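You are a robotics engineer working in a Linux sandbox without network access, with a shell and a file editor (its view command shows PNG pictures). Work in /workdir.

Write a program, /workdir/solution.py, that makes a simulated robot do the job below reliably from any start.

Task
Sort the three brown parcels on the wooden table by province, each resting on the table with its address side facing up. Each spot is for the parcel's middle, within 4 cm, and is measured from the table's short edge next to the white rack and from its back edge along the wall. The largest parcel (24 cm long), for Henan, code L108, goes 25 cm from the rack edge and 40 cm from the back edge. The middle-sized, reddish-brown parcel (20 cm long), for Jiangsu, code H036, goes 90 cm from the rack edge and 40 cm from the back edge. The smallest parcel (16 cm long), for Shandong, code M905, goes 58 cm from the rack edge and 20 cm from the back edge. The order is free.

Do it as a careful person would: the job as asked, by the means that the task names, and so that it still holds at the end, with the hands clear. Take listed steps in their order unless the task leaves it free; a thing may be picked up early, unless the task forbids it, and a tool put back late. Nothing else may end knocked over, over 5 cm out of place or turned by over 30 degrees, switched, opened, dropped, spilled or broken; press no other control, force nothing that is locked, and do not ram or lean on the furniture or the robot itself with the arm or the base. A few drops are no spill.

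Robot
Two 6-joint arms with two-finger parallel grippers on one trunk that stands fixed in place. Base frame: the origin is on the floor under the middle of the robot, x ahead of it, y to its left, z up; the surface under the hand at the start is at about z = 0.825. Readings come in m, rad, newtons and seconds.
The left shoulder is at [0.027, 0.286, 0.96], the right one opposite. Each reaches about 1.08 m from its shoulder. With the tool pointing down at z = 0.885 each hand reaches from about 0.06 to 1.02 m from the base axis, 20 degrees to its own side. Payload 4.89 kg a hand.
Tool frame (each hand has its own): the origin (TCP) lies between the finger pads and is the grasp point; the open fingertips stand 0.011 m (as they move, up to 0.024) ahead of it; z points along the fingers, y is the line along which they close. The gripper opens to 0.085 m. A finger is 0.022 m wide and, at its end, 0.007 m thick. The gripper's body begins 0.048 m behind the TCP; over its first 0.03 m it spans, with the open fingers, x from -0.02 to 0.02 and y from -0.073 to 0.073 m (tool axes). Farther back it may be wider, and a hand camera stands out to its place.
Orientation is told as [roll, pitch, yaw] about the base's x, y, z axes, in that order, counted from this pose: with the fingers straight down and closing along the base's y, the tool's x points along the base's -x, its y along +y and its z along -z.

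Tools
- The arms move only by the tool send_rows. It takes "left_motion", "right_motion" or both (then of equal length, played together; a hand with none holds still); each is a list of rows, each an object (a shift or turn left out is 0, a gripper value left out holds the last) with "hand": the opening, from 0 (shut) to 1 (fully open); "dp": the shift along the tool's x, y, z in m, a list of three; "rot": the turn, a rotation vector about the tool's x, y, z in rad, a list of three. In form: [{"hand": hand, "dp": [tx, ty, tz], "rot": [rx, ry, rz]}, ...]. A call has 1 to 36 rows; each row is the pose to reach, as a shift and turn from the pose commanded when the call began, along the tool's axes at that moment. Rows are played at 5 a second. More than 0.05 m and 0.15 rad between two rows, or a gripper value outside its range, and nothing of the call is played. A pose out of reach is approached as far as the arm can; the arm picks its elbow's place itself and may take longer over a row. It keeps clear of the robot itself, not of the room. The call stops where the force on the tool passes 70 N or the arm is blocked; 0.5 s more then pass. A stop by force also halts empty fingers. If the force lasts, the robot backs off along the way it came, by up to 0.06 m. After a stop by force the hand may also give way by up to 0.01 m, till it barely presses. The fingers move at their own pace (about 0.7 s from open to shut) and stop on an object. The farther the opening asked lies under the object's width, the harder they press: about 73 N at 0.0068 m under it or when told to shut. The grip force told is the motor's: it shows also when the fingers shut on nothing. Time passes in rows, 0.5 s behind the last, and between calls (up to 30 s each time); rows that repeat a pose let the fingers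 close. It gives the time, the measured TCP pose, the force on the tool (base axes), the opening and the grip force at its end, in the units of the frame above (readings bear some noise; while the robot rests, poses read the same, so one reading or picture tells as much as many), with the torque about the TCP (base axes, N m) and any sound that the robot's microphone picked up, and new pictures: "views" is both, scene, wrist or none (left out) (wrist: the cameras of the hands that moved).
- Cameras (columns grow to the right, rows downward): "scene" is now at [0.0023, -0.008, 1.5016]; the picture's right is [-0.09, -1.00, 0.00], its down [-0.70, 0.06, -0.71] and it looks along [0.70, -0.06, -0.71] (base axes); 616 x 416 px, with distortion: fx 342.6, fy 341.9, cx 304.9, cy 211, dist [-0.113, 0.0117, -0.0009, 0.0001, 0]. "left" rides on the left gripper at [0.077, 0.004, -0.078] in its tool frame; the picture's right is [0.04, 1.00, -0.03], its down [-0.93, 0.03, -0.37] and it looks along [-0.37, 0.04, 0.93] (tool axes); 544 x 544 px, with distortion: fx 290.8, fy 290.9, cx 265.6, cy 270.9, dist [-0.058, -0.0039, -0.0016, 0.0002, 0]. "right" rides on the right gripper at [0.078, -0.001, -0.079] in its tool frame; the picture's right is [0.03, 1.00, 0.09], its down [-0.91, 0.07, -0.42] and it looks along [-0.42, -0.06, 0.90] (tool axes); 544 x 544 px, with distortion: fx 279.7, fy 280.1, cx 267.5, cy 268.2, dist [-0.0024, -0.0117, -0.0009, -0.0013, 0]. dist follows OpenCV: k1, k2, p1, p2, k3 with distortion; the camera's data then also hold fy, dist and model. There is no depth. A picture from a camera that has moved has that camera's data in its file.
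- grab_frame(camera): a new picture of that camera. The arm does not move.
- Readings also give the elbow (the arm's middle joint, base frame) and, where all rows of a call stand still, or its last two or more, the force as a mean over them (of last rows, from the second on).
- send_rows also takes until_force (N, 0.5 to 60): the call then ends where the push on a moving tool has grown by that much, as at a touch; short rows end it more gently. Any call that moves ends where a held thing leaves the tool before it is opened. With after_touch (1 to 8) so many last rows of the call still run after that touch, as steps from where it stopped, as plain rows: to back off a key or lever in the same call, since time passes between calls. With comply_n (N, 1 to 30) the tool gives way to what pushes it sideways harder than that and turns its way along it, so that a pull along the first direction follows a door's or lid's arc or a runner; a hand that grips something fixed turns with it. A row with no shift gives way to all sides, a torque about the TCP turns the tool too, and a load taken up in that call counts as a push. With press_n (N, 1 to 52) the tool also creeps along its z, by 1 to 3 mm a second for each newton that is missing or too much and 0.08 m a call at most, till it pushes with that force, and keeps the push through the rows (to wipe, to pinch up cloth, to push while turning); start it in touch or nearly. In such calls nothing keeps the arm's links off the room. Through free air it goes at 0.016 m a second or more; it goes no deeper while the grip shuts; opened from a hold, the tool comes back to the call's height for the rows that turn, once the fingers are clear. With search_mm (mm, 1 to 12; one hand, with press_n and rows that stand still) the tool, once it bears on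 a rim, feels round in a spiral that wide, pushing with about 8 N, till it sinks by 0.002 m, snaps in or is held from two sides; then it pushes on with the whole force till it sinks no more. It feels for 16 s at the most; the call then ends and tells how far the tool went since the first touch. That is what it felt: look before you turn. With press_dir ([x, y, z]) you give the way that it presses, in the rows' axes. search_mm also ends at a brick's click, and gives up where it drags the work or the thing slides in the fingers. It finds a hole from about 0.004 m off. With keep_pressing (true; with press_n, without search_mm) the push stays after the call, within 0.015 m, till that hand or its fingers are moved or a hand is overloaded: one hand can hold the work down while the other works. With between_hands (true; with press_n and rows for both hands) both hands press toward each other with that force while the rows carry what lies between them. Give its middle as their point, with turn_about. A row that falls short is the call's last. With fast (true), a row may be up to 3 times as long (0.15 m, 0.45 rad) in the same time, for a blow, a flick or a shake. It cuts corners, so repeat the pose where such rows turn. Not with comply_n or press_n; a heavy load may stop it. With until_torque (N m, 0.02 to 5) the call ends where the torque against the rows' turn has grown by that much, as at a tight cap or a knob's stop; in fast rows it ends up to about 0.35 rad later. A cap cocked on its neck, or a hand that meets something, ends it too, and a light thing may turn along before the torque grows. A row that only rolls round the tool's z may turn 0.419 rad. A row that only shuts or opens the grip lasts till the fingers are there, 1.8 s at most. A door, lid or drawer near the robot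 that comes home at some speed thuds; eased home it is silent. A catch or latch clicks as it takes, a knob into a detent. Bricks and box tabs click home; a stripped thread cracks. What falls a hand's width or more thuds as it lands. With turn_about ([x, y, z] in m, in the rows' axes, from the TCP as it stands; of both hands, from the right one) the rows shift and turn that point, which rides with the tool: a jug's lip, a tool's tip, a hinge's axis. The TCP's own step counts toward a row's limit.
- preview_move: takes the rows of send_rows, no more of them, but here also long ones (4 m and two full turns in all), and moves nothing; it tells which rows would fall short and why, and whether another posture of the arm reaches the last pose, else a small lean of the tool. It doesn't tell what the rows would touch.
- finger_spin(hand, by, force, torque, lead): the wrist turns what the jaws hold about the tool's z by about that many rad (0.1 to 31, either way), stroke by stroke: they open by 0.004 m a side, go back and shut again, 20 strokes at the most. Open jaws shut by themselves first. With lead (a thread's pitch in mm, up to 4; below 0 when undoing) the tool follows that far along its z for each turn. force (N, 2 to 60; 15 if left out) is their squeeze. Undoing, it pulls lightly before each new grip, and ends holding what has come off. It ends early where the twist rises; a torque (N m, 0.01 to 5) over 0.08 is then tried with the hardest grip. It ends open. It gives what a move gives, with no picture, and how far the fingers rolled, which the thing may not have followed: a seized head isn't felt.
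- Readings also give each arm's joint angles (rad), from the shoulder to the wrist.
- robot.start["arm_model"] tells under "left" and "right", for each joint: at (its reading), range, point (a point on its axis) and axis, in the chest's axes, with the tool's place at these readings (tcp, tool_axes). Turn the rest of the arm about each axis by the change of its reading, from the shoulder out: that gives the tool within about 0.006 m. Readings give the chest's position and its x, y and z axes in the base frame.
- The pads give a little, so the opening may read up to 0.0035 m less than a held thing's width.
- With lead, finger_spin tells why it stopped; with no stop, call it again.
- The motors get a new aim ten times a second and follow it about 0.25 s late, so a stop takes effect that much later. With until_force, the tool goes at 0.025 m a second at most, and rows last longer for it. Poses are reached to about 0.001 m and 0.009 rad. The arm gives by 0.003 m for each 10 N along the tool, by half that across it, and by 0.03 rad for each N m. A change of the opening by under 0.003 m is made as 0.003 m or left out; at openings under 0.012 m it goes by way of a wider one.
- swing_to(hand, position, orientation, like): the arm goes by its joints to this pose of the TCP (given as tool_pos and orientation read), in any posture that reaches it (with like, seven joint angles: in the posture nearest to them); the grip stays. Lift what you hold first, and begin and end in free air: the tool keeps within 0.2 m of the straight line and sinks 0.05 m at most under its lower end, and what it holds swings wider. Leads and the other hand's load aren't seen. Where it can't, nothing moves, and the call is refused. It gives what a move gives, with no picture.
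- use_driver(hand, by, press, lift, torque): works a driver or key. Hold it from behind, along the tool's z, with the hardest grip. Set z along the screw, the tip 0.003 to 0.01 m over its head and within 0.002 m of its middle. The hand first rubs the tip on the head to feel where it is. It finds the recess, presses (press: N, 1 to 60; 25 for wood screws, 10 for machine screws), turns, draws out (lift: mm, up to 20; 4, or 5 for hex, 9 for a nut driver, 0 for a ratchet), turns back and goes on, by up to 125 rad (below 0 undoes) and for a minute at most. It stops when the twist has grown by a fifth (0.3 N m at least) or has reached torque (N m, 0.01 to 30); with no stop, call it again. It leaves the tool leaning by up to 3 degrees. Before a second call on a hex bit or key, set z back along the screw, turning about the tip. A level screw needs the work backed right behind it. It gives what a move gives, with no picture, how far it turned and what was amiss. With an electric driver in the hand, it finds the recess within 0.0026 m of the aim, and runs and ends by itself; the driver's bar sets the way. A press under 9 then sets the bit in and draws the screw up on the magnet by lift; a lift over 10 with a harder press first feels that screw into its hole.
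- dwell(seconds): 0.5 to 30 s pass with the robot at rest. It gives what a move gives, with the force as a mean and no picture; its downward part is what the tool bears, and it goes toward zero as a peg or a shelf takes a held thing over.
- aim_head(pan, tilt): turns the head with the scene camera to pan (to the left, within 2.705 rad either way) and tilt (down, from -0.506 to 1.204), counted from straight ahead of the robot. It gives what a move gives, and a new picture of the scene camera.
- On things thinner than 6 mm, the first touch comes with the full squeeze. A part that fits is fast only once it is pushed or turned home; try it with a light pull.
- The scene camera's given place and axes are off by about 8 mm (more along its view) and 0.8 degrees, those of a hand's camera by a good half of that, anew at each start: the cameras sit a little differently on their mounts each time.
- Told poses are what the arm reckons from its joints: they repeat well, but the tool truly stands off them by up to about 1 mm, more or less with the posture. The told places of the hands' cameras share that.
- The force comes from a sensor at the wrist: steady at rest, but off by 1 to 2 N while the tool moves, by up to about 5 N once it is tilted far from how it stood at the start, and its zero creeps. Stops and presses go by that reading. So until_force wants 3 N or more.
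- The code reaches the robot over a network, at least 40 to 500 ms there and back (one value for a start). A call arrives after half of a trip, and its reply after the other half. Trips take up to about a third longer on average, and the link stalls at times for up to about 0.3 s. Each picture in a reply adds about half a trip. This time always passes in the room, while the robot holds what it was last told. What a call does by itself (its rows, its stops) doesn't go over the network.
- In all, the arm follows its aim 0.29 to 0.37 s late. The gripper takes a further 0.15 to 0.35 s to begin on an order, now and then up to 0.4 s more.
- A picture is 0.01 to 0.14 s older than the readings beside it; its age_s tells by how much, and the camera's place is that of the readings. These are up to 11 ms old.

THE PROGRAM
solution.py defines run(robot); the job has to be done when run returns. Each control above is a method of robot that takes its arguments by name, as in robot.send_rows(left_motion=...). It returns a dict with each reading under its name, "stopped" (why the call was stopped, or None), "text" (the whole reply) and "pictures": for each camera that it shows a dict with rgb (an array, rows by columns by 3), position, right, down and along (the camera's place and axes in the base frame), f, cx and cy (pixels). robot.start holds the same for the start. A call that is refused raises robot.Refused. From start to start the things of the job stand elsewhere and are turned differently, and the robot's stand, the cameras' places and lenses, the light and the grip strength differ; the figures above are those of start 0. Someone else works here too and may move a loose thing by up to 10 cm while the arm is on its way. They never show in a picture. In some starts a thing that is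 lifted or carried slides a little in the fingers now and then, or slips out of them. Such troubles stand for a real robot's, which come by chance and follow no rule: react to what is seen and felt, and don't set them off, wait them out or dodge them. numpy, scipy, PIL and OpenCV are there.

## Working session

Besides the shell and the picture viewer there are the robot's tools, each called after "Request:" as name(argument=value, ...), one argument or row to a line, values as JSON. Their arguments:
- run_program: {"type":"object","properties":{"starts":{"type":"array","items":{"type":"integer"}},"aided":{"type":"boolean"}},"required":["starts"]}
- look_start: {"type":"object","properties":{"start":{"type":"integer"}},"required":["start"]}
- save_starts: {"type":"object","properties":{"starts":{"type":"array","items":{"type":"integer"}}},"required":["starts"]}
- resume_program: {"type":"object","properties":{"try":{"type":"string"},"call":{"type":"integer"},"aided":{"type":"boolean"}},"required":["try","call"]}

Start 0 reads:
time: 0.0
left_tool_pos: [0.58, 0.1552, 1.0764]
left_orientation: [0.0, 0.002, 0.0]
left_ft_force: [0.0, 0.0, 0.0]
left_torque: [0.0, 0.0, 0.0]
left_gripper_width: 0.0853
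left_finger_force: 0.0
left_joint angles: [0.239, 0.192, 0.0, 1.531, 1.719, 1.569, 0.239]
left_elbow: [0.137, 0.3939, 1.3771]
right_tool_pos: [0.5099, -0.8892, 0.9926]
right_orientation: [0.0, 0.0, 0.0]
right_ft_force: [0.0, 0.0, 0.0]
right_torque: [0.0, 0.0, 0.0]
right_gripper_width: 0.0853
right_finger_force: 0.0
right_joint angles: [-1.014, 0.393, 0.0, 1.485, 1.876, 1.571, -1.014]
right_elbow: [0.1522, -0.5538, 1.353]
chest position: [-0.0001, -0.0, 0.9599]
chest axes: [[1.0, 0.0, 0.0], [0.0, 1.0, 0.0], [0.0, 0.0, 1.0]]
head pan, tilt: [-0.091, 0.785]
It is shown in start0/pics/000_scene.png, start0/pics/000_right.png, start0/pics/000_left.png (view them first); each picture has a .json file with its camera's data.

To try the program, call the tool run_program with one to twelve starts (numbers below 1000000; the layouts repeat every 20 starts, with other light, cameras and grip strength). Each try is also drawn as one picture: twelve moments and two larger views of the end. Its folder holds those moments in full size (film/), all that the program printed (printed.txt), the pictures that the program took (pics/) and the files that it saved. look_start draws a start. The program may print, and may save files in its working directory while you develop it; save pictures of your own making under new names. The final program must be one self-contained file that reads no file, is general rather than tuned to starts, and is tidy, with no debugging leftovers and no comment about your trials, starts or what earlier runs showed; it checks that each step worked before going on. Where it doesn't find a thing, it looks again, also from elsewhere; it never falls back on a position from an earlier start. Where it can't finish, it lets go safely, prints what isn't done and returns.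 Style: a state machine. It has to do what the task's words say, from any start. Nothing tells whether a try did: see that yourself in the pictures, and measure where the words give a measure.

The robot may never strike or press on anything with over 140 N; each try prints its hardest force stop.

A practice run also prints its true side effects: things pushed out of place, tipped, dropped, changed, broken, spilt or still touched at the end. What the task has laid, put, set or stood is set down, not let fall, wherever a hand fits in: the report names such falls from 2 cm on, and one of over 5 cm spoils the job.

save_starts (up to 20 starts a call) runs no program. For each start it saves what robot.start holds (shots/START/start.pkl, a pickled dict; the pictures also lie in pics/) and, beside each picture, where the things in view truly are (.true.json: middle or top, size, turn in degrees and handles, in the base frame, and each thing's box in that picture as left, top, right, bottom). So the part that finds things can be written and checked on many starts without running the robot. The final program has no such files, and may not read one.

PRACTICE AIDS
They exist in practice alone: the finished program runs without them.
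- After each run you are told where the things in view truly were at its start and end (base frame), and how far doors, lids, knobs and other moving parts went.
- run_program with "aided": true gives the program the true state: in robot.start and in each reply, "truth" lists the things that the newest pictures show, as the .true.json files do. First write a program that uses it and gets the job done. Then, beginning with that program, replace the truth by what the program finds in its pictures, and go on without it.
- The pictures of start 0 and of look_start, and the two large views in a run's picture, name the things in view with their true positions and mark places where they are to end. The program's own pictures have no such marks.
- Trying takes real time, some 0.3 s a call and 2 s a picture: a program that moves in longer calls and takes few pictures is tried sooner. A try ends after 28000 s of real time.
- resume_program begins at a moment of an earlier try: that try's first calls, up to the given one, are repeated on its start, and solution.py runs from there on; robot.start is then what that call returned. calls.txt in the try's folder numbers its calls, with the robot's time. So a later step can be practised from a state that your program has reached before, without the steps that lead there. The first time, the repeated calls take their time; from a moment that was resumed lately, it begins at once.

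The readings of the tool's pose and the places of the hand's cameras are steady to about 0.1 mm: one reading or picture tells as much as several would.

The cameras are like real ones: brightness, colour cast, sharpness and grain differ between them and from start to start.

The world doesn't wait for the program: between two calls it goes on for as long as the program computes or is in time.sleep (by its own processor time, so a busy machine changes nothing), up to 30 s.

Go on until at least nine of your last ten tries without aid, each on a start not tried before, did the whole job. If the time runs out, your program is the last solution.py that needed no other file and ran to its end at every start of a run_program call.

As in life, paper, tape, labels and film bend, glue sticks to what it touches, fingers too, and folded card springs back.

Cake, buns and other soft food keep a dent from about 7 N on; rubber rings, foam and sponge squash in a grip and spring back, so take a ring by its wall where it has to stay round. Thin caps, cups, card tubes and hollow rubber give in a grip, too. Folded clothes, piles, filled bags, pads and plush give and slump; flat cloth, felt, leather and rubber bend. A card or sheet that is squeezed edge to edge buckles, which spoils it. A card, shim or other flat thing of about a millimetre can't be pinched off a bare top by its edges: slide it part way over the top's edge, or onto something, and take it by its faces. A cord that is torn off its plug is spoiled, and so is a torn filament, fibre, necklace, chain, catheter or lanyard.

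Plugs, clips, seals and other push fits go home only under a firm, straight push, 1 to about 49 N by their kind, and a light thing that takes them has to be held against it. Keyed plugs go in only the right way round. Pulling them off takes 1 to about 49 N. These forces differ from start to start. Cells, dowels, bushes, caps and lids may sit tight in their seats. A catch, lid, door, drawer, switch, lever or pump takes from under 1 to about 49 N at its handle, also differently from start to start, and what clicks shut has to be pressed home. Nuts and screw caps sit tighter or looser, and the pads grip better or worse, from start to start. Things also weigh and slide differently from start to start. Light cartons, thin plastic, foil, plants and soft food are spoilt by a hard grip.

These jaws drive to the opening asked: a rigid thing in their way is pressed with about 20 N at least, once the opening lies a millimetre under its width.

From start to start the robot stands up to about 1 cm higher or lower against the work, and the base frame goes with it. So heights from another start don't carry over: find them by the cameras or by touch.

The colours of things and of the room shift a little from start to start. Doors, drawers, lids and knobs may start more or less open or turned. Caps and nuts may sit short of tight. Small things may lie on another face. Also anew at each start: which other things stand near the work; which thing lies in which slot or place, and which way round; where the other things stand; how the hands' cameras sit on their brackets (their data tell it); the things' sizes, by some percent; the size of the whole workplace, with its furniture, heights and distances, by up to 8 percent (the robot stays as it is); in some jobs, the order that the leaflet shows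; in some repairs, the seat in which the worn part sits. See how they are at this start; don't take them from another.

```bash
cd /workdir && ls -laR . | head -50 && cat start0/pics/*.json
```

```text
.:
total 16
drwxr-xr-x  4 agent agent 4096 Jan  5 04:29 .
drwxr-xr-x 22 root  root  4096 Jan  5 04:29 ..
drwxr-xr-x  2 agent agent 4096 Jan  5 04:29 pics
drwxr-xr-x  3 agent agent 4096 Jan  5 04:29 start0

./pics:
total 8
drwxr-xr-x 2 agent agent 4096 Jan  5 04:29 .
drwxr-xr-x 4 agent agent 4096 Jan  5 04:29 ..

./start0:
total 12
drwxr-xr-x 3 agent agent 4096 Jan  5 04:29 .
drwxr-xr-x 4 agent agent 4096 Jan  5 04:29 ..
drwxr-xr-x 2 agent agent 4096 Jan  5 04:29 pics

./start0/pics:
total 924
drwxr-xr-x 2 agent agent   4096 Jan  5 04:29 .
drwxr-xr-x 3 agent agent   4096 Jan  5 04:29 ..
-rw-r--r-- 1 agent agent    276 Jan  1  1970 000_left.json
-rw-r--r-- 1 agent agent 328492 Jan  1  1970 000_left.png
-rw-r--r-- 1 agent agent    280 Jan  1  1970 000_right.json
-rw-r--r-- 1 agent agent 300487 Jan  1  1970 000_right.png
-rw-r--r-- 1 agent agent    275 Jan  1  1970 000_scene.json
-rw-r--r-- 1 agent agent 290578 Jan  1  1970 000_scene.png
{"position": [0.5033, 0.1587, 1.1526], "right": [-0.0418, 0.9987, 0.0291], "down": [0.9302, 0.0283, 0.366], "along": [0.3646, 0.0423, -0.9302], "f": 290.8, "cx": 265.6, "cy": 270.9, "fy": 290.9, "dist": [-0.058, -0.0039, -0.0016, 0.0002, 0], "model": "radial", "age_s": 0.118}{"position": [0.4321, -0.89, 1.0709], "right": [-0.0347, 0.9957, -0.0855], "down": [0.9067, 0.0674, 0.4163], "along": [0.4203, -0.0631, -0.9052], "f": 279.7, "cx": 267.5, "cy": 268.2, "fy": 280.1, "dist": [-0.0024, -0.0117, -0.0009, -0.0013, 0], "model": "radial", "age_s": 0.118}{"position": [0.0023, -0.008, 1.5016], "right": [-0.09, -0.9959, 0.0], "down": [-0.7048, 0.0637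, -0.7065], "along": [0.7036, -0.0636, -0.7077], "f": 342.6, "cx": 304.9, "cy": 211.0, "fy": 341.9, "dist": [-0.113, 0.0117, -0.0009, 0.0001, 0], "model": "radial", "age_s": 0.118}
```

View /workdir/start0/pics/000_scene.png

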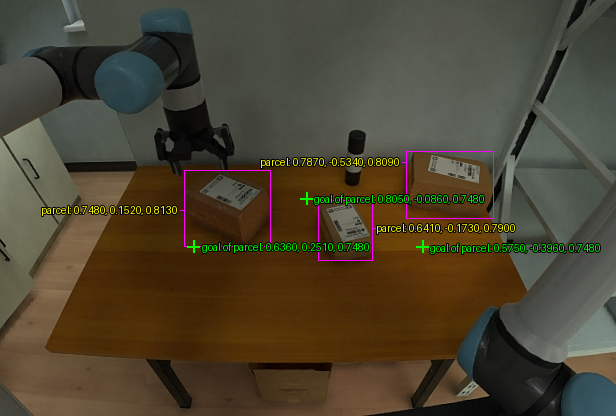

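View /workdir/start0/pics/000_right.png

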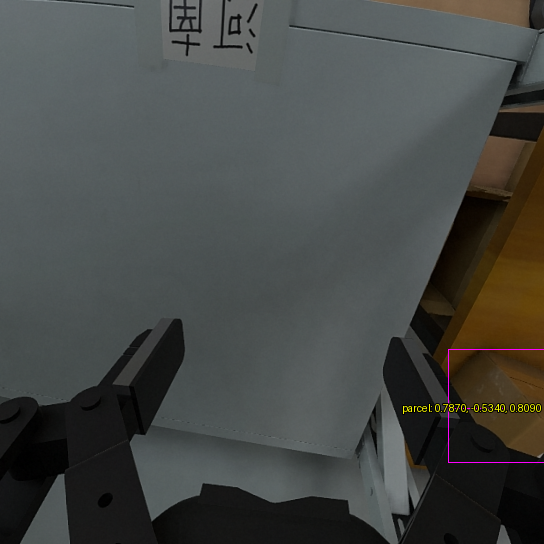

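View /workdir/start0/pics/000_left.png

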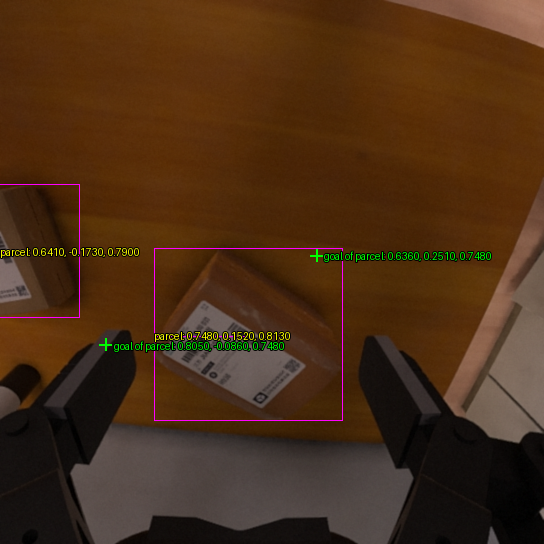

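Request:
save_starts(
  starts=[0,1,2,3,4,5,6,7,8,9,10,11,12,13,14,15,16,17,18,19],
)

```text
shots/0: start.pkl, pics/000_scene.true.json, pics/000_right.true.json, pics/000_left.true.json
shots/1: start.pkl, pics/000_scene.true.json, pics/000_right.true.json, pics/000_left.true.json
shots/2: start.pkl, pics/000_scene.true.json, pics/000_right.true.json, pics/000_left.true.json
shots/3: start.pkl, pics/000_scene.true.json, pics/000_right.true.json, pics/000_left.true.json
shots/4: start.pkl, pics/000_scene.true.json, pics/000_right.true.json, pics/000_left.true.json
shots/5: start.pkl, pics/000_scene.true.json, pics/000_right.true.json, pics/000_left.true.json
shots/6: start.pkl, pics/000_scene.true.json, pics/000_right.true.json, pics/000_left.true.json
shots/7: start.pkl, pics/000_scene.true.json, pics/000_right.true.json, pics/000_left.true.json
shots/8: start.pkl, pics/000_scene.true.json, pics/000_right.true.json, pics/000_left.true.json
shots/9: start.pkl, pics/000_scene.true.json, pics/000_right.true.json, pics/000_left.true.json
shots/10: start.pkl, pics/000_scene.true.json, pics/000_right.true.json, pics/000_left.true.json
shots/11: start.pkl, pics/000_scene.true.json, pics/000_right.true.json, pics/000_left.true.json
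shots/12: start.pkl, pics/000_scene.true.json, pics/000_right.true.json, pics/000_left.true.json
shots/13: start.pkl, pics/000_scene.true.json, pics/000_right.true.json, pics/000_left.true.json
shots/14: start.pkl, pics/000_scene.true.json, pics/000_right.true.json, pics/000_left.true.json
shots/15: start.pkl, pics/000_scene.true.json, pics/000_right.true.json, pics/000_left.true.json
shots/16: start.pkl, pics/000_scene.true.json, pics/000_right.true.json, pics/000_left.true.json
shots/17: start.pkl, pics/000_scene.true.json, pics/000_right.true.json, pics/000_left.true.json
shots/18: start.pkl, pics/000_scene.true.json, pics/000_right.true.json, pics/000_left.true.json
shots/19: start.pkl, pics/000_scene.true.json, pics/000_right.true.json, pics/000_left.true.json
```

```bash
cd /workdir && ls shots/0 shots/0/pics && cat shots/0/pics/*.true.json && python3 -c "
import pickle
d=pickle.load(open('shots/0/start.pkl','rb'))
for k,v in d.items():
    if k=='pictures':
        for c,p in v.items(): print(c,{a:(b if a!='rgb' else b.shape) for a,b in p.items()})
    else: print(k,repr(v))
"; nproc; python3 -c "import cv2,scipy,numpy,sys;print(cv2.__version__,scipy.__version__,numpy.__version__,sys.version)"; pip list 2>/dev/null
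```

```text
shots/0:
pics
start.pkl

shots/0/pics:
000_left.json
000_left.png
000_left.true.json
000_right.json
000_right.png
000_right.true.json
000_scene.json
000_scene.png
000_scene.true.json
{"time_s": 0.0, "things": [{"name": "parcel", "centre": [0.787, -0.534, 0.809], "size": [0.161, 0.238, 0.113], "yaw": 161.0, "tilt": 0, "foot_top_z": [0.753, 0.865]}, {"name": "wooden table", "top": [0.655, -0.05, 0.753], "size": [1.18, 0.681], "yaw": -95.0}, {"name": "parcel", "centre": [0.748, 0.152, 0.813], "size": [0.139, 0.205, 0.12], "yaw": 145.0, "tilt": 0, "foot_top_z": [0.753, 0.873], "box": [154, 248, 342, 420]}, {"name": "parcel", "centre": [0.641, -0.173, 0.79], "size": [0.105, 0.16, 0.075], "yaw": 98.0, "tilt": 0, "foot_top_z": [0.753, 0.828], "box": [-53, 184, 79, 317]}]}{"time_s": 0.0, "things": [{"name": "parcel", "centre": [0.787, -0.534, 0.809], "size": [0.161, 0.238, 0.113], "yaw": 161.0, "tilt": 0, "foot_top_z": [0.753, 0.865], "box": [448, 349, 561, 462]}, {"name": "wooden table", "top": [0.655, -0.05, 0.753], "size": [1.18, 0.681], "yaw": -95.0}, {"name": "parcel", "centre": [0.748, 0.152, 0.813], "size": [0.139, 0.205, 0.12], "yaw": 145.0, "tilt": 0, "foot_top_z": [0.753, 0.873]}, {"name": "parcel", "centre": [0.641, -0.173, 0.79], "size": [0.105, 0.16, 0.075], "yaw": 98.0, "tilt": 0, "foot_top_z": [0.753, 0.828]}]}{"time_s": 0.0, "things": [{"name": "parcel", "centre": [0.787, -0.534, 0.809], "size": [0.161, 0.238, 0.113], "yaw": 161.0, "tilt": 0, "foot_top_z": [0.753, 0.865], "box": [406, 151, 493, 218]}, {"name": "wooden table", "top": [0.655, -0.05, 0.753], "size": [1.18, 0.681], "yaw": -95.0}, {"name": "parcel", "centre": [0.748, 0.152, 0.813], "size": [0.139, 0.205, 0.12], "yaw": 145.0, "tilt": 0, "foot_top_z": [0.753, 0.873], "box": [184, 170, 270,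 246]}, {"name": "parcel", "centre": [0.641, -0.173, 0.79], "size": [0.105, 0.16, 0.075], "yaw": 98.0, "tilt": 0, "foot_top_z": [0.753, 0.828], "box": [318, 200, 372, 260]}]}stopped None
text 'time: 0.0\nleft_tool_pos: [0.58, 0.1552, 1.0764]\nleft_orientation: [0.0, 0.002, 0.0]\nleft_ft_force: [0.0, 0.0, 0.0]\nleft_torque: [0.0, 0.0, 0.0]\nleft_gripper_width: 0.0853\nleft_finger_force: 0.0\nleft_joint angles: [0.239, 0.192, 0.0, 1.531, 1.719, 1.569, 0.239]\nleft_elbow: [0.137, 0.3939, 1.3771]\nright_tool_pos: [0.5099, -0.8892, 0.9926]\nright_orientation: [0.0, 0.0, 0.0]\nright_ft_force: [0.0, 0.0, 0.0]\nright_torque: [0.0, 0.0, 0.0]\nright_gripper_width: 0.0853\nright_finger_force: 0.0\nright_joint angles: [-1.014, 0.393, 0.0, 1.485, 1.876, 1.571, -1.014]\nright_elbow: [0.1522, -0.5538, 1.353]\nchest position: [-0.0001, -0.0, 0.9599]\nchest axes: [[1.0, 0.0, 0.0], [0.0, 1.0, 0.0], [0.0, 0.0, 1.0]]\nhead pan, tilt: [-0.091, 0.785]'
time 0.0
left_tool_pos [0.58, 0.1552, 1.0764]
left_orientation [0.0, 0.002, 0.0]
left_ft_force [0.0, 0.0, 0.0]
left_torque [0.0, 0.0, 0.0]
left_gripper_width 0.0853
left_finger_force 0.0
left_joint angles [0.239, 0.192, 0.0, 1.531, 1.719, 1.569, 0.239]
left_elbow [0.137, 0.3939, 1.3771]
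right_tool_pos [0.5099, -0.8892, 0.9926]
right_orientation [0.0, 0.0, 0.0]
right_ft_force [0.0, 0.0, 0.0]
right_torque [0.0, 0.0, 0.0]
right_gripper_width 0.0853
right_finger_force 0.0
right_joint angles [-1.014, 0.393, 0.0, 1.485, 1.876, 1.571, -1.014]
right_elbow [0.1522, -0.5538, 1.353]
chest position [-0.0001, -0.0, 0.9599]
chest axes [[1.0, 0.0, 0.0], [0.0, 1.0, 0.0], [0.0, 0.0, 1.0]]
head pan, tilt [-0.091, 0.785]
scene {'position': array([ 0.0023, -0.008 ,  1.5016]), 'right': array([-0.09  , -0.9959,  0.    ]), 'down': array([-0.7048,  0.0637, -0.7065]), 'along': array([ 0.7036, -0.0636, -0.7077]), 'f': 342.6, 'cx': 304.9, 'cy': 211.0, 'fy': 341.9, 'dist': array([-1.13e-01,  1.17e-02, -9.00e-04,  1.00e-04,  0.00e+00]), 'model': 'radial', 'age_s': 0.118, 'rgb': (416, 616, 3)}
right {'position': array([ 0.4321, -0.89  ,  1.0709]), 'right': array([-0.0347,  0.9957, -0.0855]), 'down': array([0.9067, 0.0674, 0.4163]), 'along': array([ 0.4203, -0.0631, -0.9052]), 'f': 279.7, 'cx': 267.5, 'cy': 268.2, 'fy': 280.1, 'dist': array([-0.0024, -0.0117, -0.0009, -0.0013,  0.    ]), 'model': 'radial', 'age_s': 0.118, 'rgb': (544, 544, 3)}
left {'position': array([0.5033, 0.1587, 1.1526]), 'right': array([-0.0418,  0.9987,  0.0291]), 'down': array([0.9302, 0.0283, 0.366 ]), 'along': array([ 0.3646,  0.0423, -0.9302]), 'f': 290.8, 'cx': 265.6, 'cy': 270.9, 'fy': 290.9, 'dist': array([-0.058 , -0.0039, -0.0016,  0.0002,  0.    ]), 'model': 'radial', 'age_s': 0.118, 'rgb': (544, 544, 3)}
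arm_model {'left': {'at': [0.23841, 0.19111, 0.0, 1.53013, 1.71985, 1.56957, 0.23824], 'range': [[-2.96706, 2.96706], [-1.65806, 1.95477], [0.0, 0.0], [0.03491, 2.86234], [-1.15192, 4.76475], [-2.96706, 2.96706], [-3.05433, 3.05433]], 'point': [[0.06, 0.42, 0.0], [0.0274, 0.2859, 0.0], [0.0274, 0.2859, 0.0], [0.1368, 0.3941, 0.4173], [0.5134, 0.3026, 0.3585], [0.4834, 0.1792, 0.3585], [0.5804, 0.1555, 0.2583]], 'axis': [[0.0, 0.0, -1.0], [0.2361, 0.9717, 0.0], [0.0, 0.0, 0.0], [0.2361, 0.9717, 0.0], [-0.2361, -0.9717, 0.0], [0.9717, -0.2361, -0.0015], [0.0018, 0.0008, 1.0]], 'slides': [False, False, False, False, False, False, False], 'tcp': [0.5802, 0.1554, 0.1163], 'tool_axes': [[-1.0, 0.0001, 0.0018], [0.0001, 1.0, -0.0008], [-0.0018, -0.0008, -1.0]]}, 'right': {'at': [-1.01404, 0.39218, 0.0, 1.48493, 1.87693, 1.57097, -1.01369], 'range': [[-2.96706, 2.96706], [-1.65806, 1.95477], [0.0, 0.0], [0.03491, 2.86234], [-1.15192, 4.76475], [-2.96706, 2.96706], [-3.05433, 3.05433]], 'point': [[0.06, -0.42, 0.0], [0.1772, -0.3471, 0.0], [0.1772, -0.3471, 0.0], [0.1518, -0.5542, 0.3927], [0.3493, -0.8715, 0.2745], [0.4571, -0.8044, 0.2745], [0.5099, -0.8893, 0.1745]], 'axis': [[0.0, 0.0, 1.0], [0.8489, 0.5285, 0.0], [0.0, 0.0, 0.0], [0.8489, 0.5285, 0.0], [-0.8489, -0.5285, 0.0], [-0.5285, 0.8489, 0.0002], [-0.0003, 0.0001, -1.0]], 'slides': [False, False, False, False, False, False, False], 'tcp': [0.5099, -0.8892, 0.0324], 'tool_axes': [[-1.0, 0.0003, 0.0003], [0.0003, 1.0, 0.0001], [-0.0003, 0.0001, -1.0]]}}
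2
4.12.0 1.16.1 2.3.5 3.13.15 (main, Aug  5 2026, 12:25:43) [GCC 15.3.0]
```

```bash
cd /workdir && mkdir -p dev && python3 -c "
import pickle,numpy as np,cv2
ims=[]
for s in range(20):
    d=pickle.load(open(f'shots/{s}/start.pkl','rb'))
    im=np.ascontiguousarray(d['pictures']['scene']['rgb'][:,:,::-1]).copy()
    cv2.putText(im,str(s),(10,30),0,1,(0,255,255),2)
    ims.append(im); print(im.shape)
for k in range(0,20,6):
    g=ims[k:k+6]
    while len(g)<6: g.append(g[0]*0)
    cv2.imwrite(f'dev/m{k}.png',np.vstack([np.hstack(g[i:i+2]) for i in (0,2,4)]))
"
```

```text
(416, 616, 3)
(416, 616, 3)
(416, 616, 3)
(416, 616, 3)
(416, 616, 3)
(416, 616, 3)
(416, 616, 3)
(416, 616, 3)
(416, 616, 3)
(416, 616, 3)
(416, 616, 3)
(416, 616, 3)
(416, 616, 3)
(416, 616, 3)
(416, 616, 3)
(416, 616, 3)
(416, 616, 3)
(416, 616, 3)
(416, 616, 3)
(416, 616, 3)
```

View /workdir/dev/m0.png

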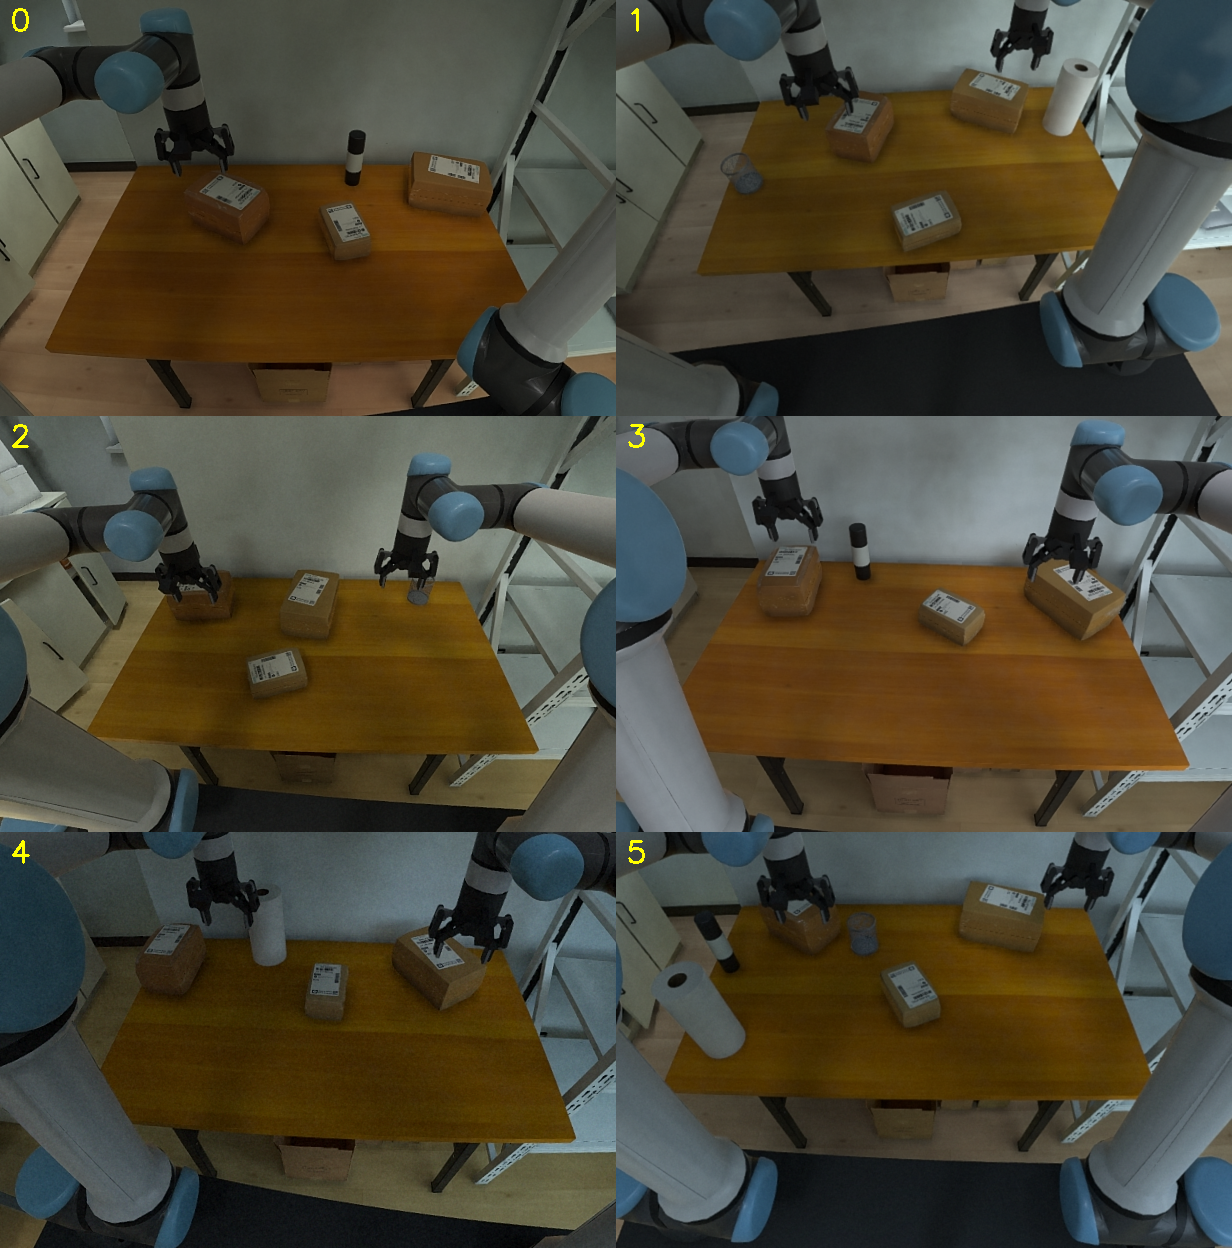

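View /workdir/dev/m6.png

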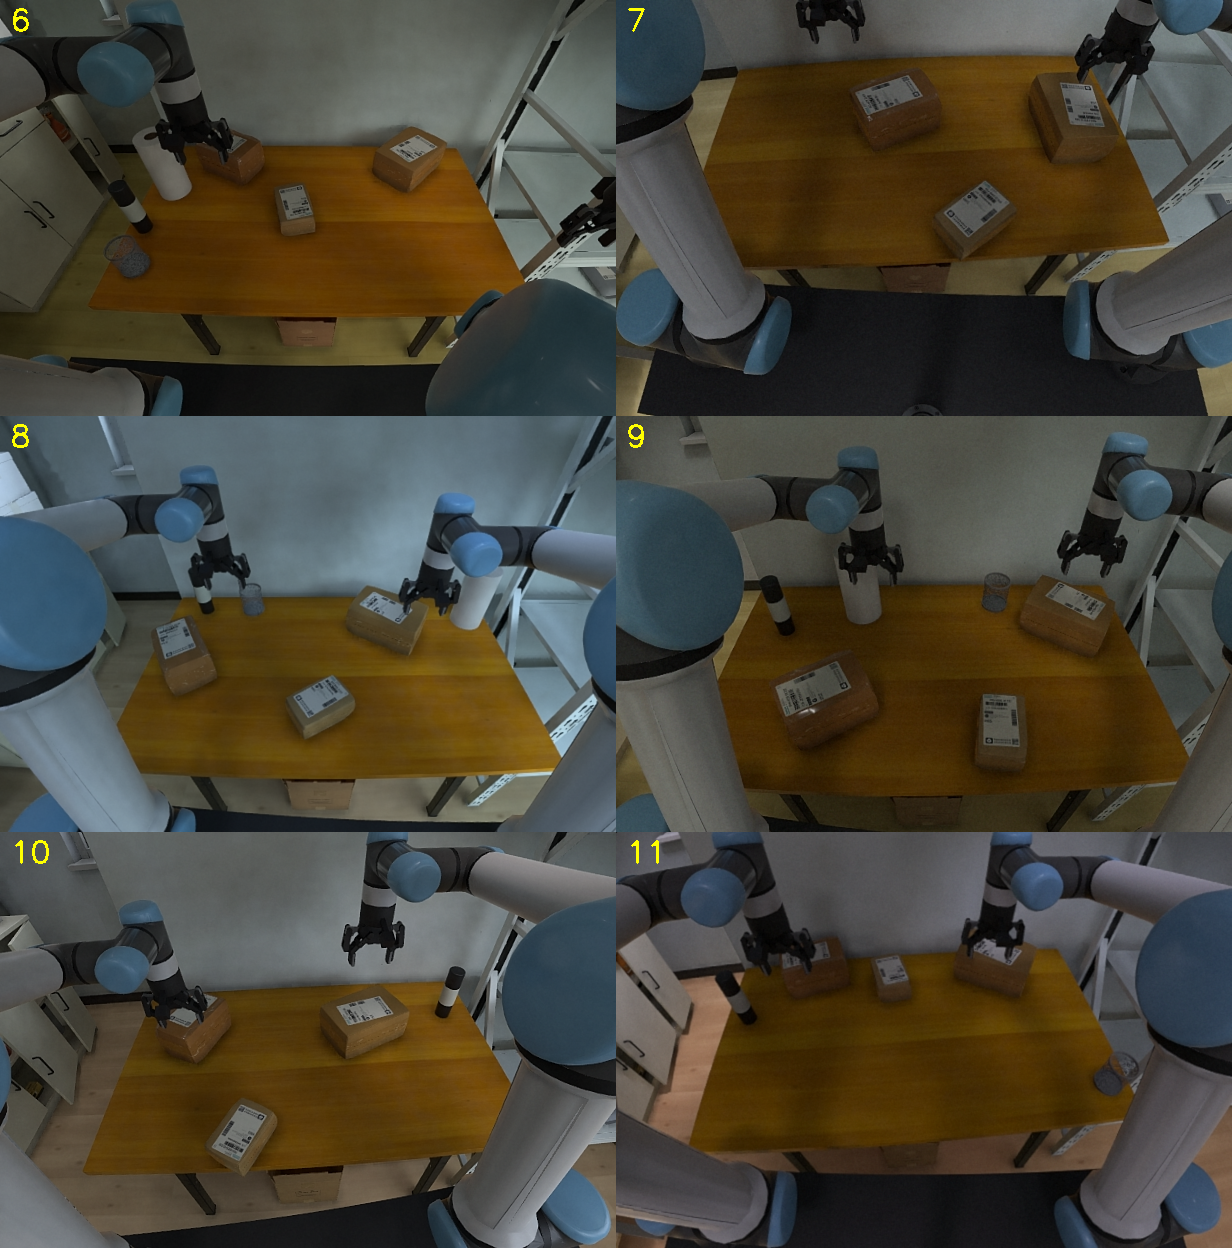

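View /workdir/dev/m12.png

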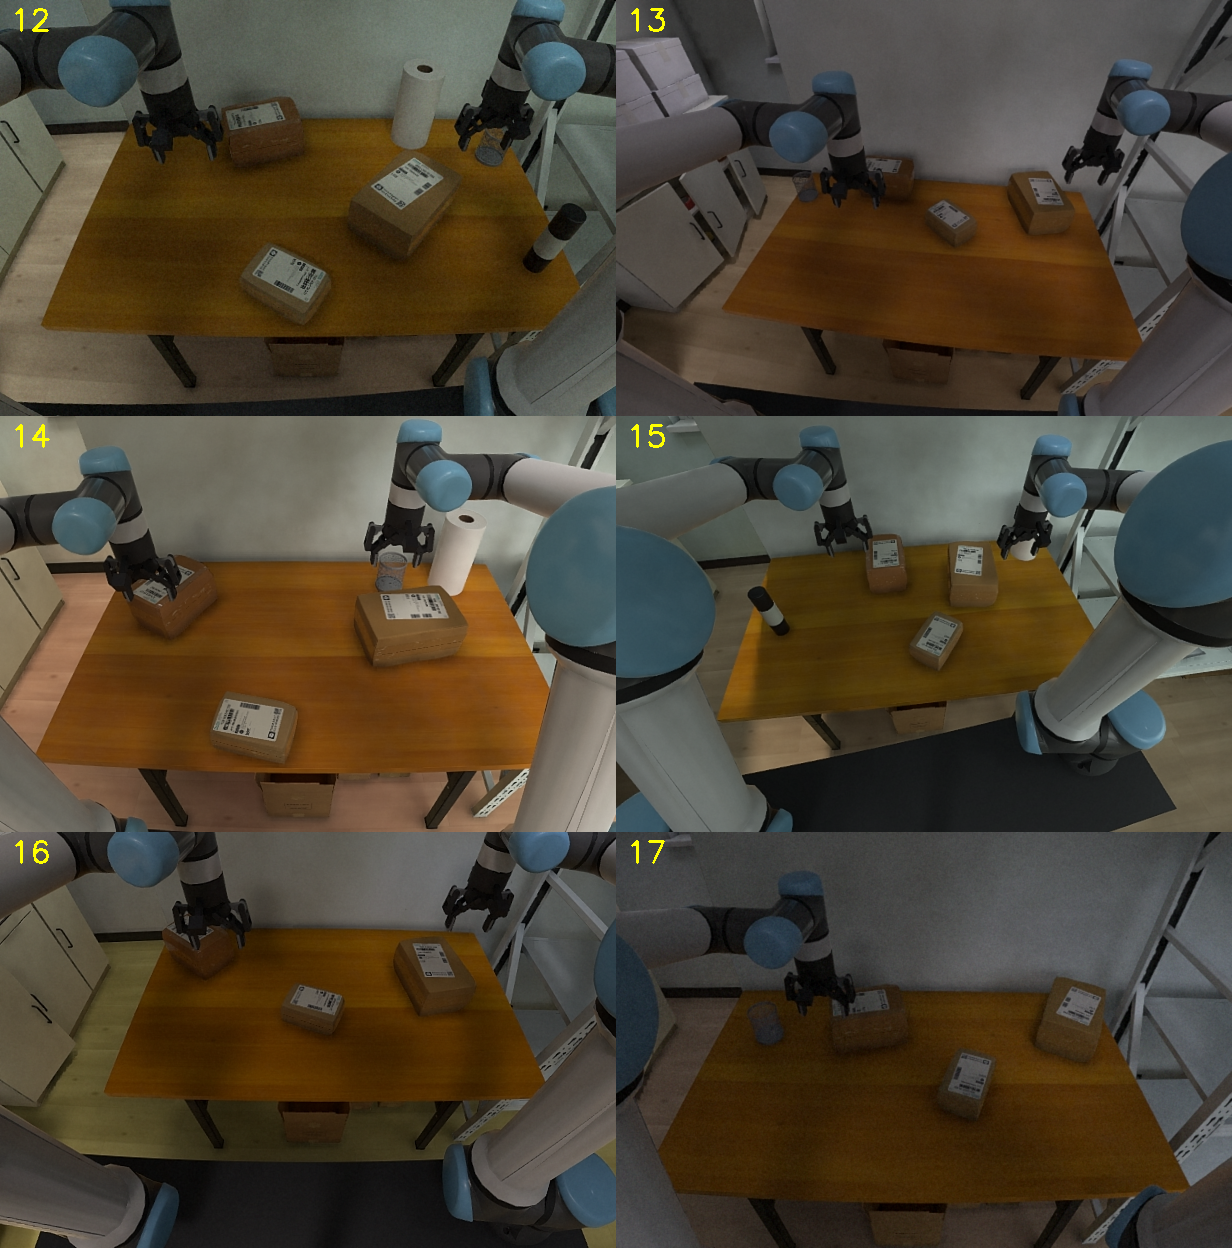

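```bash
cd /workdir && python3 -c "
import pickle,json
for s in range(20):
    d=pickle.load(open(f'shots/{s}/start.pkl','rb'))
    t=json.load(open(f'shots/{s}/pics/000_scene.true.json'))['things']
    print(s,d['left_tool_pos'],d['right_tool_pos'],d['head pan, tilt'],d['chest position'])
    for x in sorted(t,key=lambda x:-max(x['size'])): print('   ',x['name'],x.get('centre',x.get('top')),x['size'],x['yaw'],x.get('tilt'))
"
```

```text
0 [0.58, 0.1552, 1.0764] [0.5099, -0.8892, 0.9926] [-0.091, 0.785] [-0.0001, -0.0, 0.9599]
    wooden table [0.655, -0.05, 0.753] [1.18, 0.681] -95.0 None
    parcel [0.787, -0.534, 0.809] [0.161, 0.238, 0.113] 161.0 0
    parcel [0.748, 0.152, 0.813] [0.139, 0.205, 0.12] 145.0 0
    parcel [0.641, -0.173, 0.79] [0.105, 0.16, 0.075] 98.0 0
1 [0.5458, 0.1279, 1.0581] [0.6697, -0.3346, 1.0517] [-0.138, 0.958] [0.0001, -0.0001, 0.96]
    wooden table [0.673, -0.079, 0.749] [1.18, 0.681] -94.0 None
    parcel [0.856, -0.352, 0.805] [0.161, 0.238, 0.113] 149.0 0
    kitchen roll [0.76, -0.59, 0.864] [0.112, 0.112, 0.23] -10.0 0
    parcel [0.782, 0.092, 0.809] [0.139, 0.205, 0.12] 66.0 0
    parcel [0.417, -0.062, 0.786] [0.105, 0.16, 0.075] 12.0 0
    pen pot [0.644, 0.453, 0.798] [0.08, 0.08, 0.098] -179.0 0
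2 [0.5259, 0.3527, 1.0238] [0.6099, -0.1575, 1.0323] [0.079, 0.805] [-0.0002, 0.0001, 0.9598]
    wooden table [0.636, 0.076, 0.75] [1.18, 0.681] -87.0 None
    parcel [0.771, 0.09, 0.806] [0.161, 0.238, 0.113] -97.0 0
    parcel [0.779, 0.488, 0.81] [0.139, 0.205, 0.12] 8.0 0
    parcel [0.484, 0.166, 0.788] [0.105, 0.16, 0.075] 21.0 0
    pen pot [0.892, -0.308, 0.799] [0.08, 0.08, 0.098] 22.0 0
3 [0.6863, 0.3476, 1.0682] [0.6048, -0.2288, 1.0506] [0.073, 0.764] [-0.0, 0.0002, 0.96]
    wooden table [0.675, 0.05, 0.762] [1.18, 0.681] -88.0 None
    parcel [0.829, -0.388, 0.818] [0.161, 0.238, 0.113] 127.0 0
    parcel [0.828, 0.465, 0.822] [0.139, 0.205, 0.12] -86.0 0
    roll of bin bags [0.938, 0.266, 0.857] [0.052, 0.052, 0.19] 102.0 0
    parcel [0.731, -0.028, 0.799] [0.105, 0.16, 0.075] -35.0 0
4 [0.6136, 0.3177, 1.0656] [0.5838, -0.168, 1.0667] [0.164, 0.902] [-0.0001, 0.0002, 0.96]
    wooden table [0.667, 0.097, 0.745] [1.18, 0.681] -83.0 None
    parcel [0.877, -0.198, 0.801] [0.161, 0.238, 0.113] -50.0 0
    kitchen roll [0.903, 0.335, 0.86] [0.112, 0.112, 0.23] 107.0 0
    parcel [0.774, 0.612, 0.805] [0.139, 0.205, 0.12] -89.0 0
    parcel [0.729, 0.114, 0.782] [0.105, 0.16, 0.075] -89.0 0
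5 [0.5886, 0.2598, 1.0274] [0.6815, -0.3213, 1.0121] [0.026, 0.981] [-0.0, -0.0001, 0.96]
    wooden table [0.672, 0.04, 0.749] [1.18, 0.681] -88.0 None
    parcel [0.901, -0.23, 0.805] [0.161, 0.238, 0.113] 167.0 0
    kitchen roll [0.45, 0.514, 0.864] [0.112, 0.112, 0.23] 68.0 0
    parcel [0.867, 0.39, 0.809] [0.139, 0.205, 0.12] -33.0 0
    roll of bin bags [0.708, 0.582, 0.844] [0.052, 0.052, 0.19] -113.0 0
    parcel [0.59, 0.04, 0.786] [0.105, 0.16, 0.075] 117.0 0
    pen pot [0.805, 0.188, 0.798] [0.08, 0.08, 0.098] -166.0 0
6 [0.5021, 0.2482, 1.0874] [0.3148, -0.5254, 1.0465] [0.005, 0.829] [-0.0001, -0.0, 0.96]
    wooden table [0.646, 0.007, 0.76] [1.18, 0.681] -90.0 None
    parcel [0.85, -0.343, 0.817] [0.161, 0.238, 0.113] 45.0 0
    kitchen roll [0.739, 0.505, 0.875] [0.112, 0.112, 0.23] 88.0 0
    parcel [0.859, 0.316, 0.821] [0.139, 0.205, 0.12] -29.0 0
    roll of bin bags [0.562, 0.55, 0.855] [0.052, 0.052, 0.19] -72.0 0
    parcel [0.616, 0.071, 0.798] [0.105, 0.16, 0.075] 103.0 0
    pen pot [0.423, 0.523, 0.809] [0.08, 0.08, 0.098] -63.0 0
7 [0.678, 0.2283, 1.0183] [0.5534, -0.3542, 1.0294] [0.037, 1.042] [0.0001, -0.0002, 0.9599]
    wooden table [0.598, 0.031, 0.764] [1.18, 0.681] -85.0 None
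    parcel [0.645, -0.378, 0.82] [0.161, 0.238, 0.113] 98.0 0
    parcel [0.644, 0.096, 0.824] [0.139, 0.205, 0.12] 28.0 0
    parcel [0.333, -0.101, 0.802] [0.105, 0.16, 0.075] -141.0 0
8 [0.6412, 0.2934, 1.0334] [0.6094, -0.2381, 0.994] [0.045, 0.75] [0.0, -0.0001, 0.96]
    wooden table [0.621, 0.01, 0.75] [1.18, 0.681] -87.0 None
    parcel [0.784, -0.186, 0.806] [0.161, 0.238, 0.113] -28.0 0
    kitchen roll [0.856, -0.5, 0.865] [0.112, 0.112, 0.23] 74.0 0
    parcel [0.585, 0.463, 0.81] [0.139, 0.205, 0.12] -55.0 0
    roll of bin bags [0.865, 0.49, 0.845] [0.052, 0.052, 0.19] 24.0 0
    parcel [0.44, 0.029, 0.788] [0.105, 0.16, 0.075] -146.0 0
    pen pot [0.878, 0.309, 0.799] [0.08, 0.08, 0.098] -103.0 0
9 [0.6608, 0.2054, 0.9885] [0.6869, -0.2878, 1.0325] [0.079, 0.805] [0.0002, 0.0001, 0.96]
    wooden table [0.617, 0.051, 0.747] [1.18, 0.681] -85.0 None
    parcel [0.786, -0.326, 0.803] [0.161, 0.238, 0.113] 153.0 0
    kitchen roll [0.808, 0.293, 0.862] [0.112, 0.112, 0.23] -94.0 0
    parcel [0.438, 0.297, 0.807] [0.139, 0.205, 0.12] 36.0 0
    roll of bin bags [0.708, 0.513, 0.842] [0.052, 0.052, 0.19] -45.0 0
    parcel [0.402, -0.111, 0.784] [0.105, 0.16, 0.075] -93.0 0
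    pen pot [0.882, -0.118, 0.796] [0.08, 0.08, 0.098] 51.0 0
10 [0.596, 0.2333, 0.9814] [0.6342, -0.2498, 1.0824] [-0.147, 0.838] [-0.0001, -0.0001, 0.96]
    wooden table [0.635, -0.094, 0.753] [1.18, 0.681] -95.0 None
    parcel [0.701, -0.28, 0.809] [0.161, 0.238, 0.113] 20.0 0
    parcel [0.759, 0.265, 0.813] [0.139, 0.205, 0.12] -123.0 0
    roll of bin bags [0.751, -0.597, 0.848] [0.052, 0.052, 0.19] 156.0 0
    parcel [0.367, 0.113, 0.791] [0.105, 0.16, 0.075] 54.0 0
11 [0.5297, 0.2975, 1.0548] [0.6463, -0.1677, 0.9981] [-0.01, 0.953] [0.0, -0.0001, 0.96]
    wooden table [0.607, 0.035, 0.756] [1.18, 0.681] -85.0 None
    parcel [0.846, -0.248, 0.812] [0.161, 0.238, 0.113] -26.0 0
    parcel [0.822, 0.356, 0.816] [0.139, 0.205, 0.12] 20.0 0
    roll of bin bags [0.648, 0.558, 0.851] [0.052, 0.052, 0.19] 69.0 0
    parcel [0.79, 0.103, 0.793] [0.105, 0.16, 0.075] 105.0 0
12 [0.5283, 0.1882, 1.0423] [0.5777, -0.4009, 0.9938] [-0.056, 0.888] [0.0001, -0.0003, 0.9601]
    wooden table [0.651, -0.058, 0.76] [1.18, 0.681] -93.0 None
    parcel [0.582, -0.266, 0.816] [0.161, 0.238, 0.113] -135.0 0
    kitchen roll [0.889, -0.361, 0.875] [0.112, 0.112, 0.23] -40.0 0
    parcel [0.87, 0.075, 0.82] [0.139, 0.205, 0.12] 13.0 0
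    roll of bin bags [0.421, -0.551, 0.855] [0.052, 0.052, 0.19] -41.0 0
    parcel [0.394, 0.024, 0.797] [0.105, 0.16, 0.075] 144.0 0
    pen pot [0.788, -0.578, 0.809] [0.08, 0.08, 0.098] 58.0 0
13 [0.5272, 0.1911, 1.0589] [0.6444, -0.398, 1.0699] [0.054, 0.749] [-0.0, -0.0, 0.96]
    wooden table [0.682, 0.001, 0.762] [1.18, 0.681] -94.0 None
    parcel [0.85, -0.384, 0.819] [0.161, 0.238, 0.113] 100.0 0
    parcel [0.963, 0.205, 0.823] [0.139, 0.205, 0.12] -5.0 0
    parcel [0.741, -0.052, 0.8] [0.105, 0.16, 0.075] -48.0 0
14 [0.5672, 0.3281, 0.9987] [0.6871, -0.1937, 0.9995] [0.016, 0.81] [0.0001, 0.0001, 0.96]
    wooden table [0.658, 0.001, 0.763] [1.18, 0.681] -89.0 None
    parcel [0.665, -0.255, 0.819] [0.161, 0.238, 0.113] -168.0 0
    kitchen roll [0.903, -0.426, 0.878] [0.112, 0.112, 0.23] -23.0 0
    parcel [0.768, 0.375, 0.823] [0.139, 0.205, 0.12] 60.0 0
    roll of bin bags [0.881, 0.524, 0.858] [0.052, 0.052, 0.19] 102.0 0
    parcel [0.379, 0.109, 0.8] [0.105, 0.16, 0.075] -13.0 0
    pen pot [0.888, -0.245, 0.812] [0.08, 0.08, 0.098] -8.0 0
15 [0.6427, 0.0718, 1.0159] [0.5503, -0.4057, 0.9952] [-0.213, 0.925] [-0.0001, -0.0, 0.9599]
    wooden table [0.626, -0.111, 0.746] [1.18, 0.681] -96.0 None
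    parcel [0.696, -0.328, 0.803] [0.161, 0.238, 0.113] -103.0 0
    kitchen roll [0.833, -0.619, 0.861] [0.112, 0.112, 0.23] -129.0 0
    parcel [0.816, -0.032, 0.807] [0.139, 0.205, 0.12] 86.0 0
    roll of bin bags [0.622, 0.36, 0.841] [0.052, 0.052, 0.19] -13.0 0
    parcel [0.447, -0.141, 0.784] [0.105, 0.16, 0.075] 47.0 0
16 [0.5266, 0.1916, 1.0801] [0.6181, -0.3693, 1.0664] [0.0, 0.953] [-0.0, 0.0001, 0.9598]
    wooden table [0.686, -0.053, 0.753] [1.18, 0.681] -90.0 None
    parcel [0.724, -0.384, 0.809] [0.161, 0.238, 0.113] -79.0 0
    parcel [0.865, 0.38, 0.813] [0.139, 0.205, 0.12] -39.0 0
    parcel [0.595, -0.01, 0.791] [0.105, 0.16, 0.075] 157.0 0
17 [0.6181, 0.2461, 0.981] [0.3834, -0.6333, 1.0097] [0.061, 0.752] [-0.0, -0.0001, 0.9601]
    wooden table [0.668, 0.041, 0.753] [1.18, 0.681] -86.0 None
    parcel [0.853, -0.403, 0.809] [0.161, 0.238, 0.113] 69.0 0
    parcel [0.798, 0.191, 0.813] [0.139, 0.205, 0.12] 16.0 0
    parcel [0.601, -0.087, 0.79] [0.105, 0.16, 0.075] 70.0 0
    pen pot [0.764, 0.486, 0.802] [0.08, 0.08, 0.098] 81.0 0
18 [0.5447, 0.1322, 1.0073] [0.5499, -0.2942, 0.9714] [-0.066, 0.707] [0.0001, 0.0001, 0.9599]
    wooden table [0.677, -0.055, 0.745] [1.18, 0.681] -96.0 None
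    parcel [0.701, -0.417, 0.801] [0.161, 0.238, 0.113] -151.0 0
    parcel [0.693, 0.134, 0.805] [0.139, 0.205, 0.12] -67.0 0
    parcel [0.612, -0.164, 0.782] [0.105, 0.16, 0.075] -92.0 0
19 [0.5717, 0.3363, 1.0038] [0.5726, -0.2149, 1.0532] [-0.017, 0.89] [-0.0001, -0.0, 0.9602]
    wooden table [0.6, -0.017, 0.75] [1.18, 0.681] -91.0 None
    parcel [0.668, -0.126, 0.807] [0.161, 0.238, 0.113] -173.0 0
    parcel [0.439, 0.352, 0.811] [0.139, 0.205, 0.12] -96.0 0
    parcel [0.345, 0.178, 0.788] [0.105, 0.16, 0.075] -77.0 0
```

```bash
cd /workdir && cat > solution.py <<'EOF'
import pickle
def run(robot):
    out=[]
    for pan,tilt in [(-0.7,0.7),(-1.2,0.6),(-0.9,0.1),(0.8,0.6),(0,0.2)]:
        r=robot.aim_head(pan=pan,tilt=tilt)
        out.append(r)
    print(r['text'])
    print({k:v for k,v in r.items() if k not in('pictures','text')})
    pickle.dump(out,open('survey.pkl','wb'))
EOF
```

```text
(no output)
```

Request:
run_program(
  starts=[0],
  aided=true,
)

```text
start 0: the program ran to its end; ended at 9 s after 5 calls; force stops 0; side effects: none; picture: runs/002_start0/film.png
truly, at the start (base frame, m): parcel middle [0.787, -0.534, 0.809], turned 161.0 degrees; wooden table top [0.655, -0.05, 0.753], turned -95.0 degrees; parcel middle [0.748, 0.152, 0.813], turned 145.0 degrees; parcel middle [0.641, -0.173, 0.79], turned 98.0 degrees
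truly, at the end (base frame, m): parcel middle [0.787, -0.534, 0.809], turned 161.0 degrees; wooden table top [0.655, -0.05, 0.753], turned -95.0 degrees; parcel middle [0.748, 0.152, 0.813], turned 145.0 degrees; parcel middle [0.641, -0.173, 0.79], turned 98.0 degrees
time: 9.1
left_tool_pos: [0.58, 0.1552, 1.0764]
left_orientation: [0.0, 0.002, 0.0]
left_ft_force: [0.0, 0.0, 0.2]
left_torque: [0.0, 0.0, 0.0]
left_gripper_width: 0.0853
left_finger_force: 0.1
left_joint angles: [0.239, 0.192, 0.0, 1.531, 1.719, 1.569, 0.239]
left_elbow: [0.137, 0.3939, 1.3771]
right_tool_pos: [0.5099, -0.8892, 0.9926]
right_orientation: [0.0, 0.0, 0.0]
right_ft_force: [0.3, 0.0, 0.2]
right_torque: [-0.01, 0.04, 0.0]
right_gripper_width: 0.0853
right_finger_force: 0.1
right_joint angles: [-1.014, 0.393, 0.0, 1.485, 1.876, 1.571, -1.014]
right_elbow: [0.1522, -0.5538, 1.353]
chest position: [-0.0001, -0.0, 0.9599]
chest axes: [[1.0, 0.0, 0.0], [0.0, 1.0, 0.0], [0.0, 0.0, 1.0]]
head pan, tilt: [0.002, 0.201]
{'stopped': None, 'time': 9.1, 'left_tool_pos': [0.58, 0.1552, 1.0764], 'left_orientation': [0.0, 0.002, 0.0], 'left_ft_force': [0.0, 0.0, 0.2], 'left_torque': [0.0, 0.0, 0.0], 'left_gripper_width': 0.0853, 'left_finger_force': 0.1, 'left_joint angles': [0.239, 0.192, 0.0, 1.531, 1.719, 1.569, 0.239], 'left_elbow': [0.137, 0.3939, 1.3771], 'right_tool_pos': [0.5099, -0.8892, 0.9926], 'right_orientation': [0.0, 0.0, 0.0], 'right_ft_force': [0.3, 0.0, 0.2], 'right_torque': [-0.01, 0.04, 0.0], 'right_gripper_width': 0.0853, 'right_finger_force': 0.1, 'right_joint angles': [-1.014, 0.393, 0.0, 1.485, 1.876, 1.571, -1.014], 'right_elbow': [0.1522, -0.5538, 1.353], 'chest position': [-0.0001, -0.0, 0.9599], 'chest axes': [[1.0, 0.0, 0.0], [0.0, 1.0, 0.0], [0.0, 0.0, 1.0]], 'head pan, tilt':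 [0.002, 0.201], 'truth': [{'name': 'parcel', 'centre': [0.787, -0.534, 0.809], 'size': [0.161, 0.238, 0.113], 'yaw': 161.0, 'tilt': 0, 'foot_top_z': [0.753, 0.865]}, {'name': 'wooden table', 'top': [0.655, -0.05, 0.753], 'size': [1.18, 0.681], 'yaw': -95.0}, {'name': 'parcel', 'centre': [0.748, 0.152, 0.813], 'size': [0.139, 0.205, 0.12], 'yaw': 145.0, 'tilt': 0, 'foot_top_z': [0.753, 0.873]}, {'name': 'parcel', 'centre': [0.641, -0.173, 0.79], 'size': [0.105, 0.16, 0.075], 'yaw': 98.0, 'tilt': 0, 'foot_top_z': [0.753, 0.828]}]}
```

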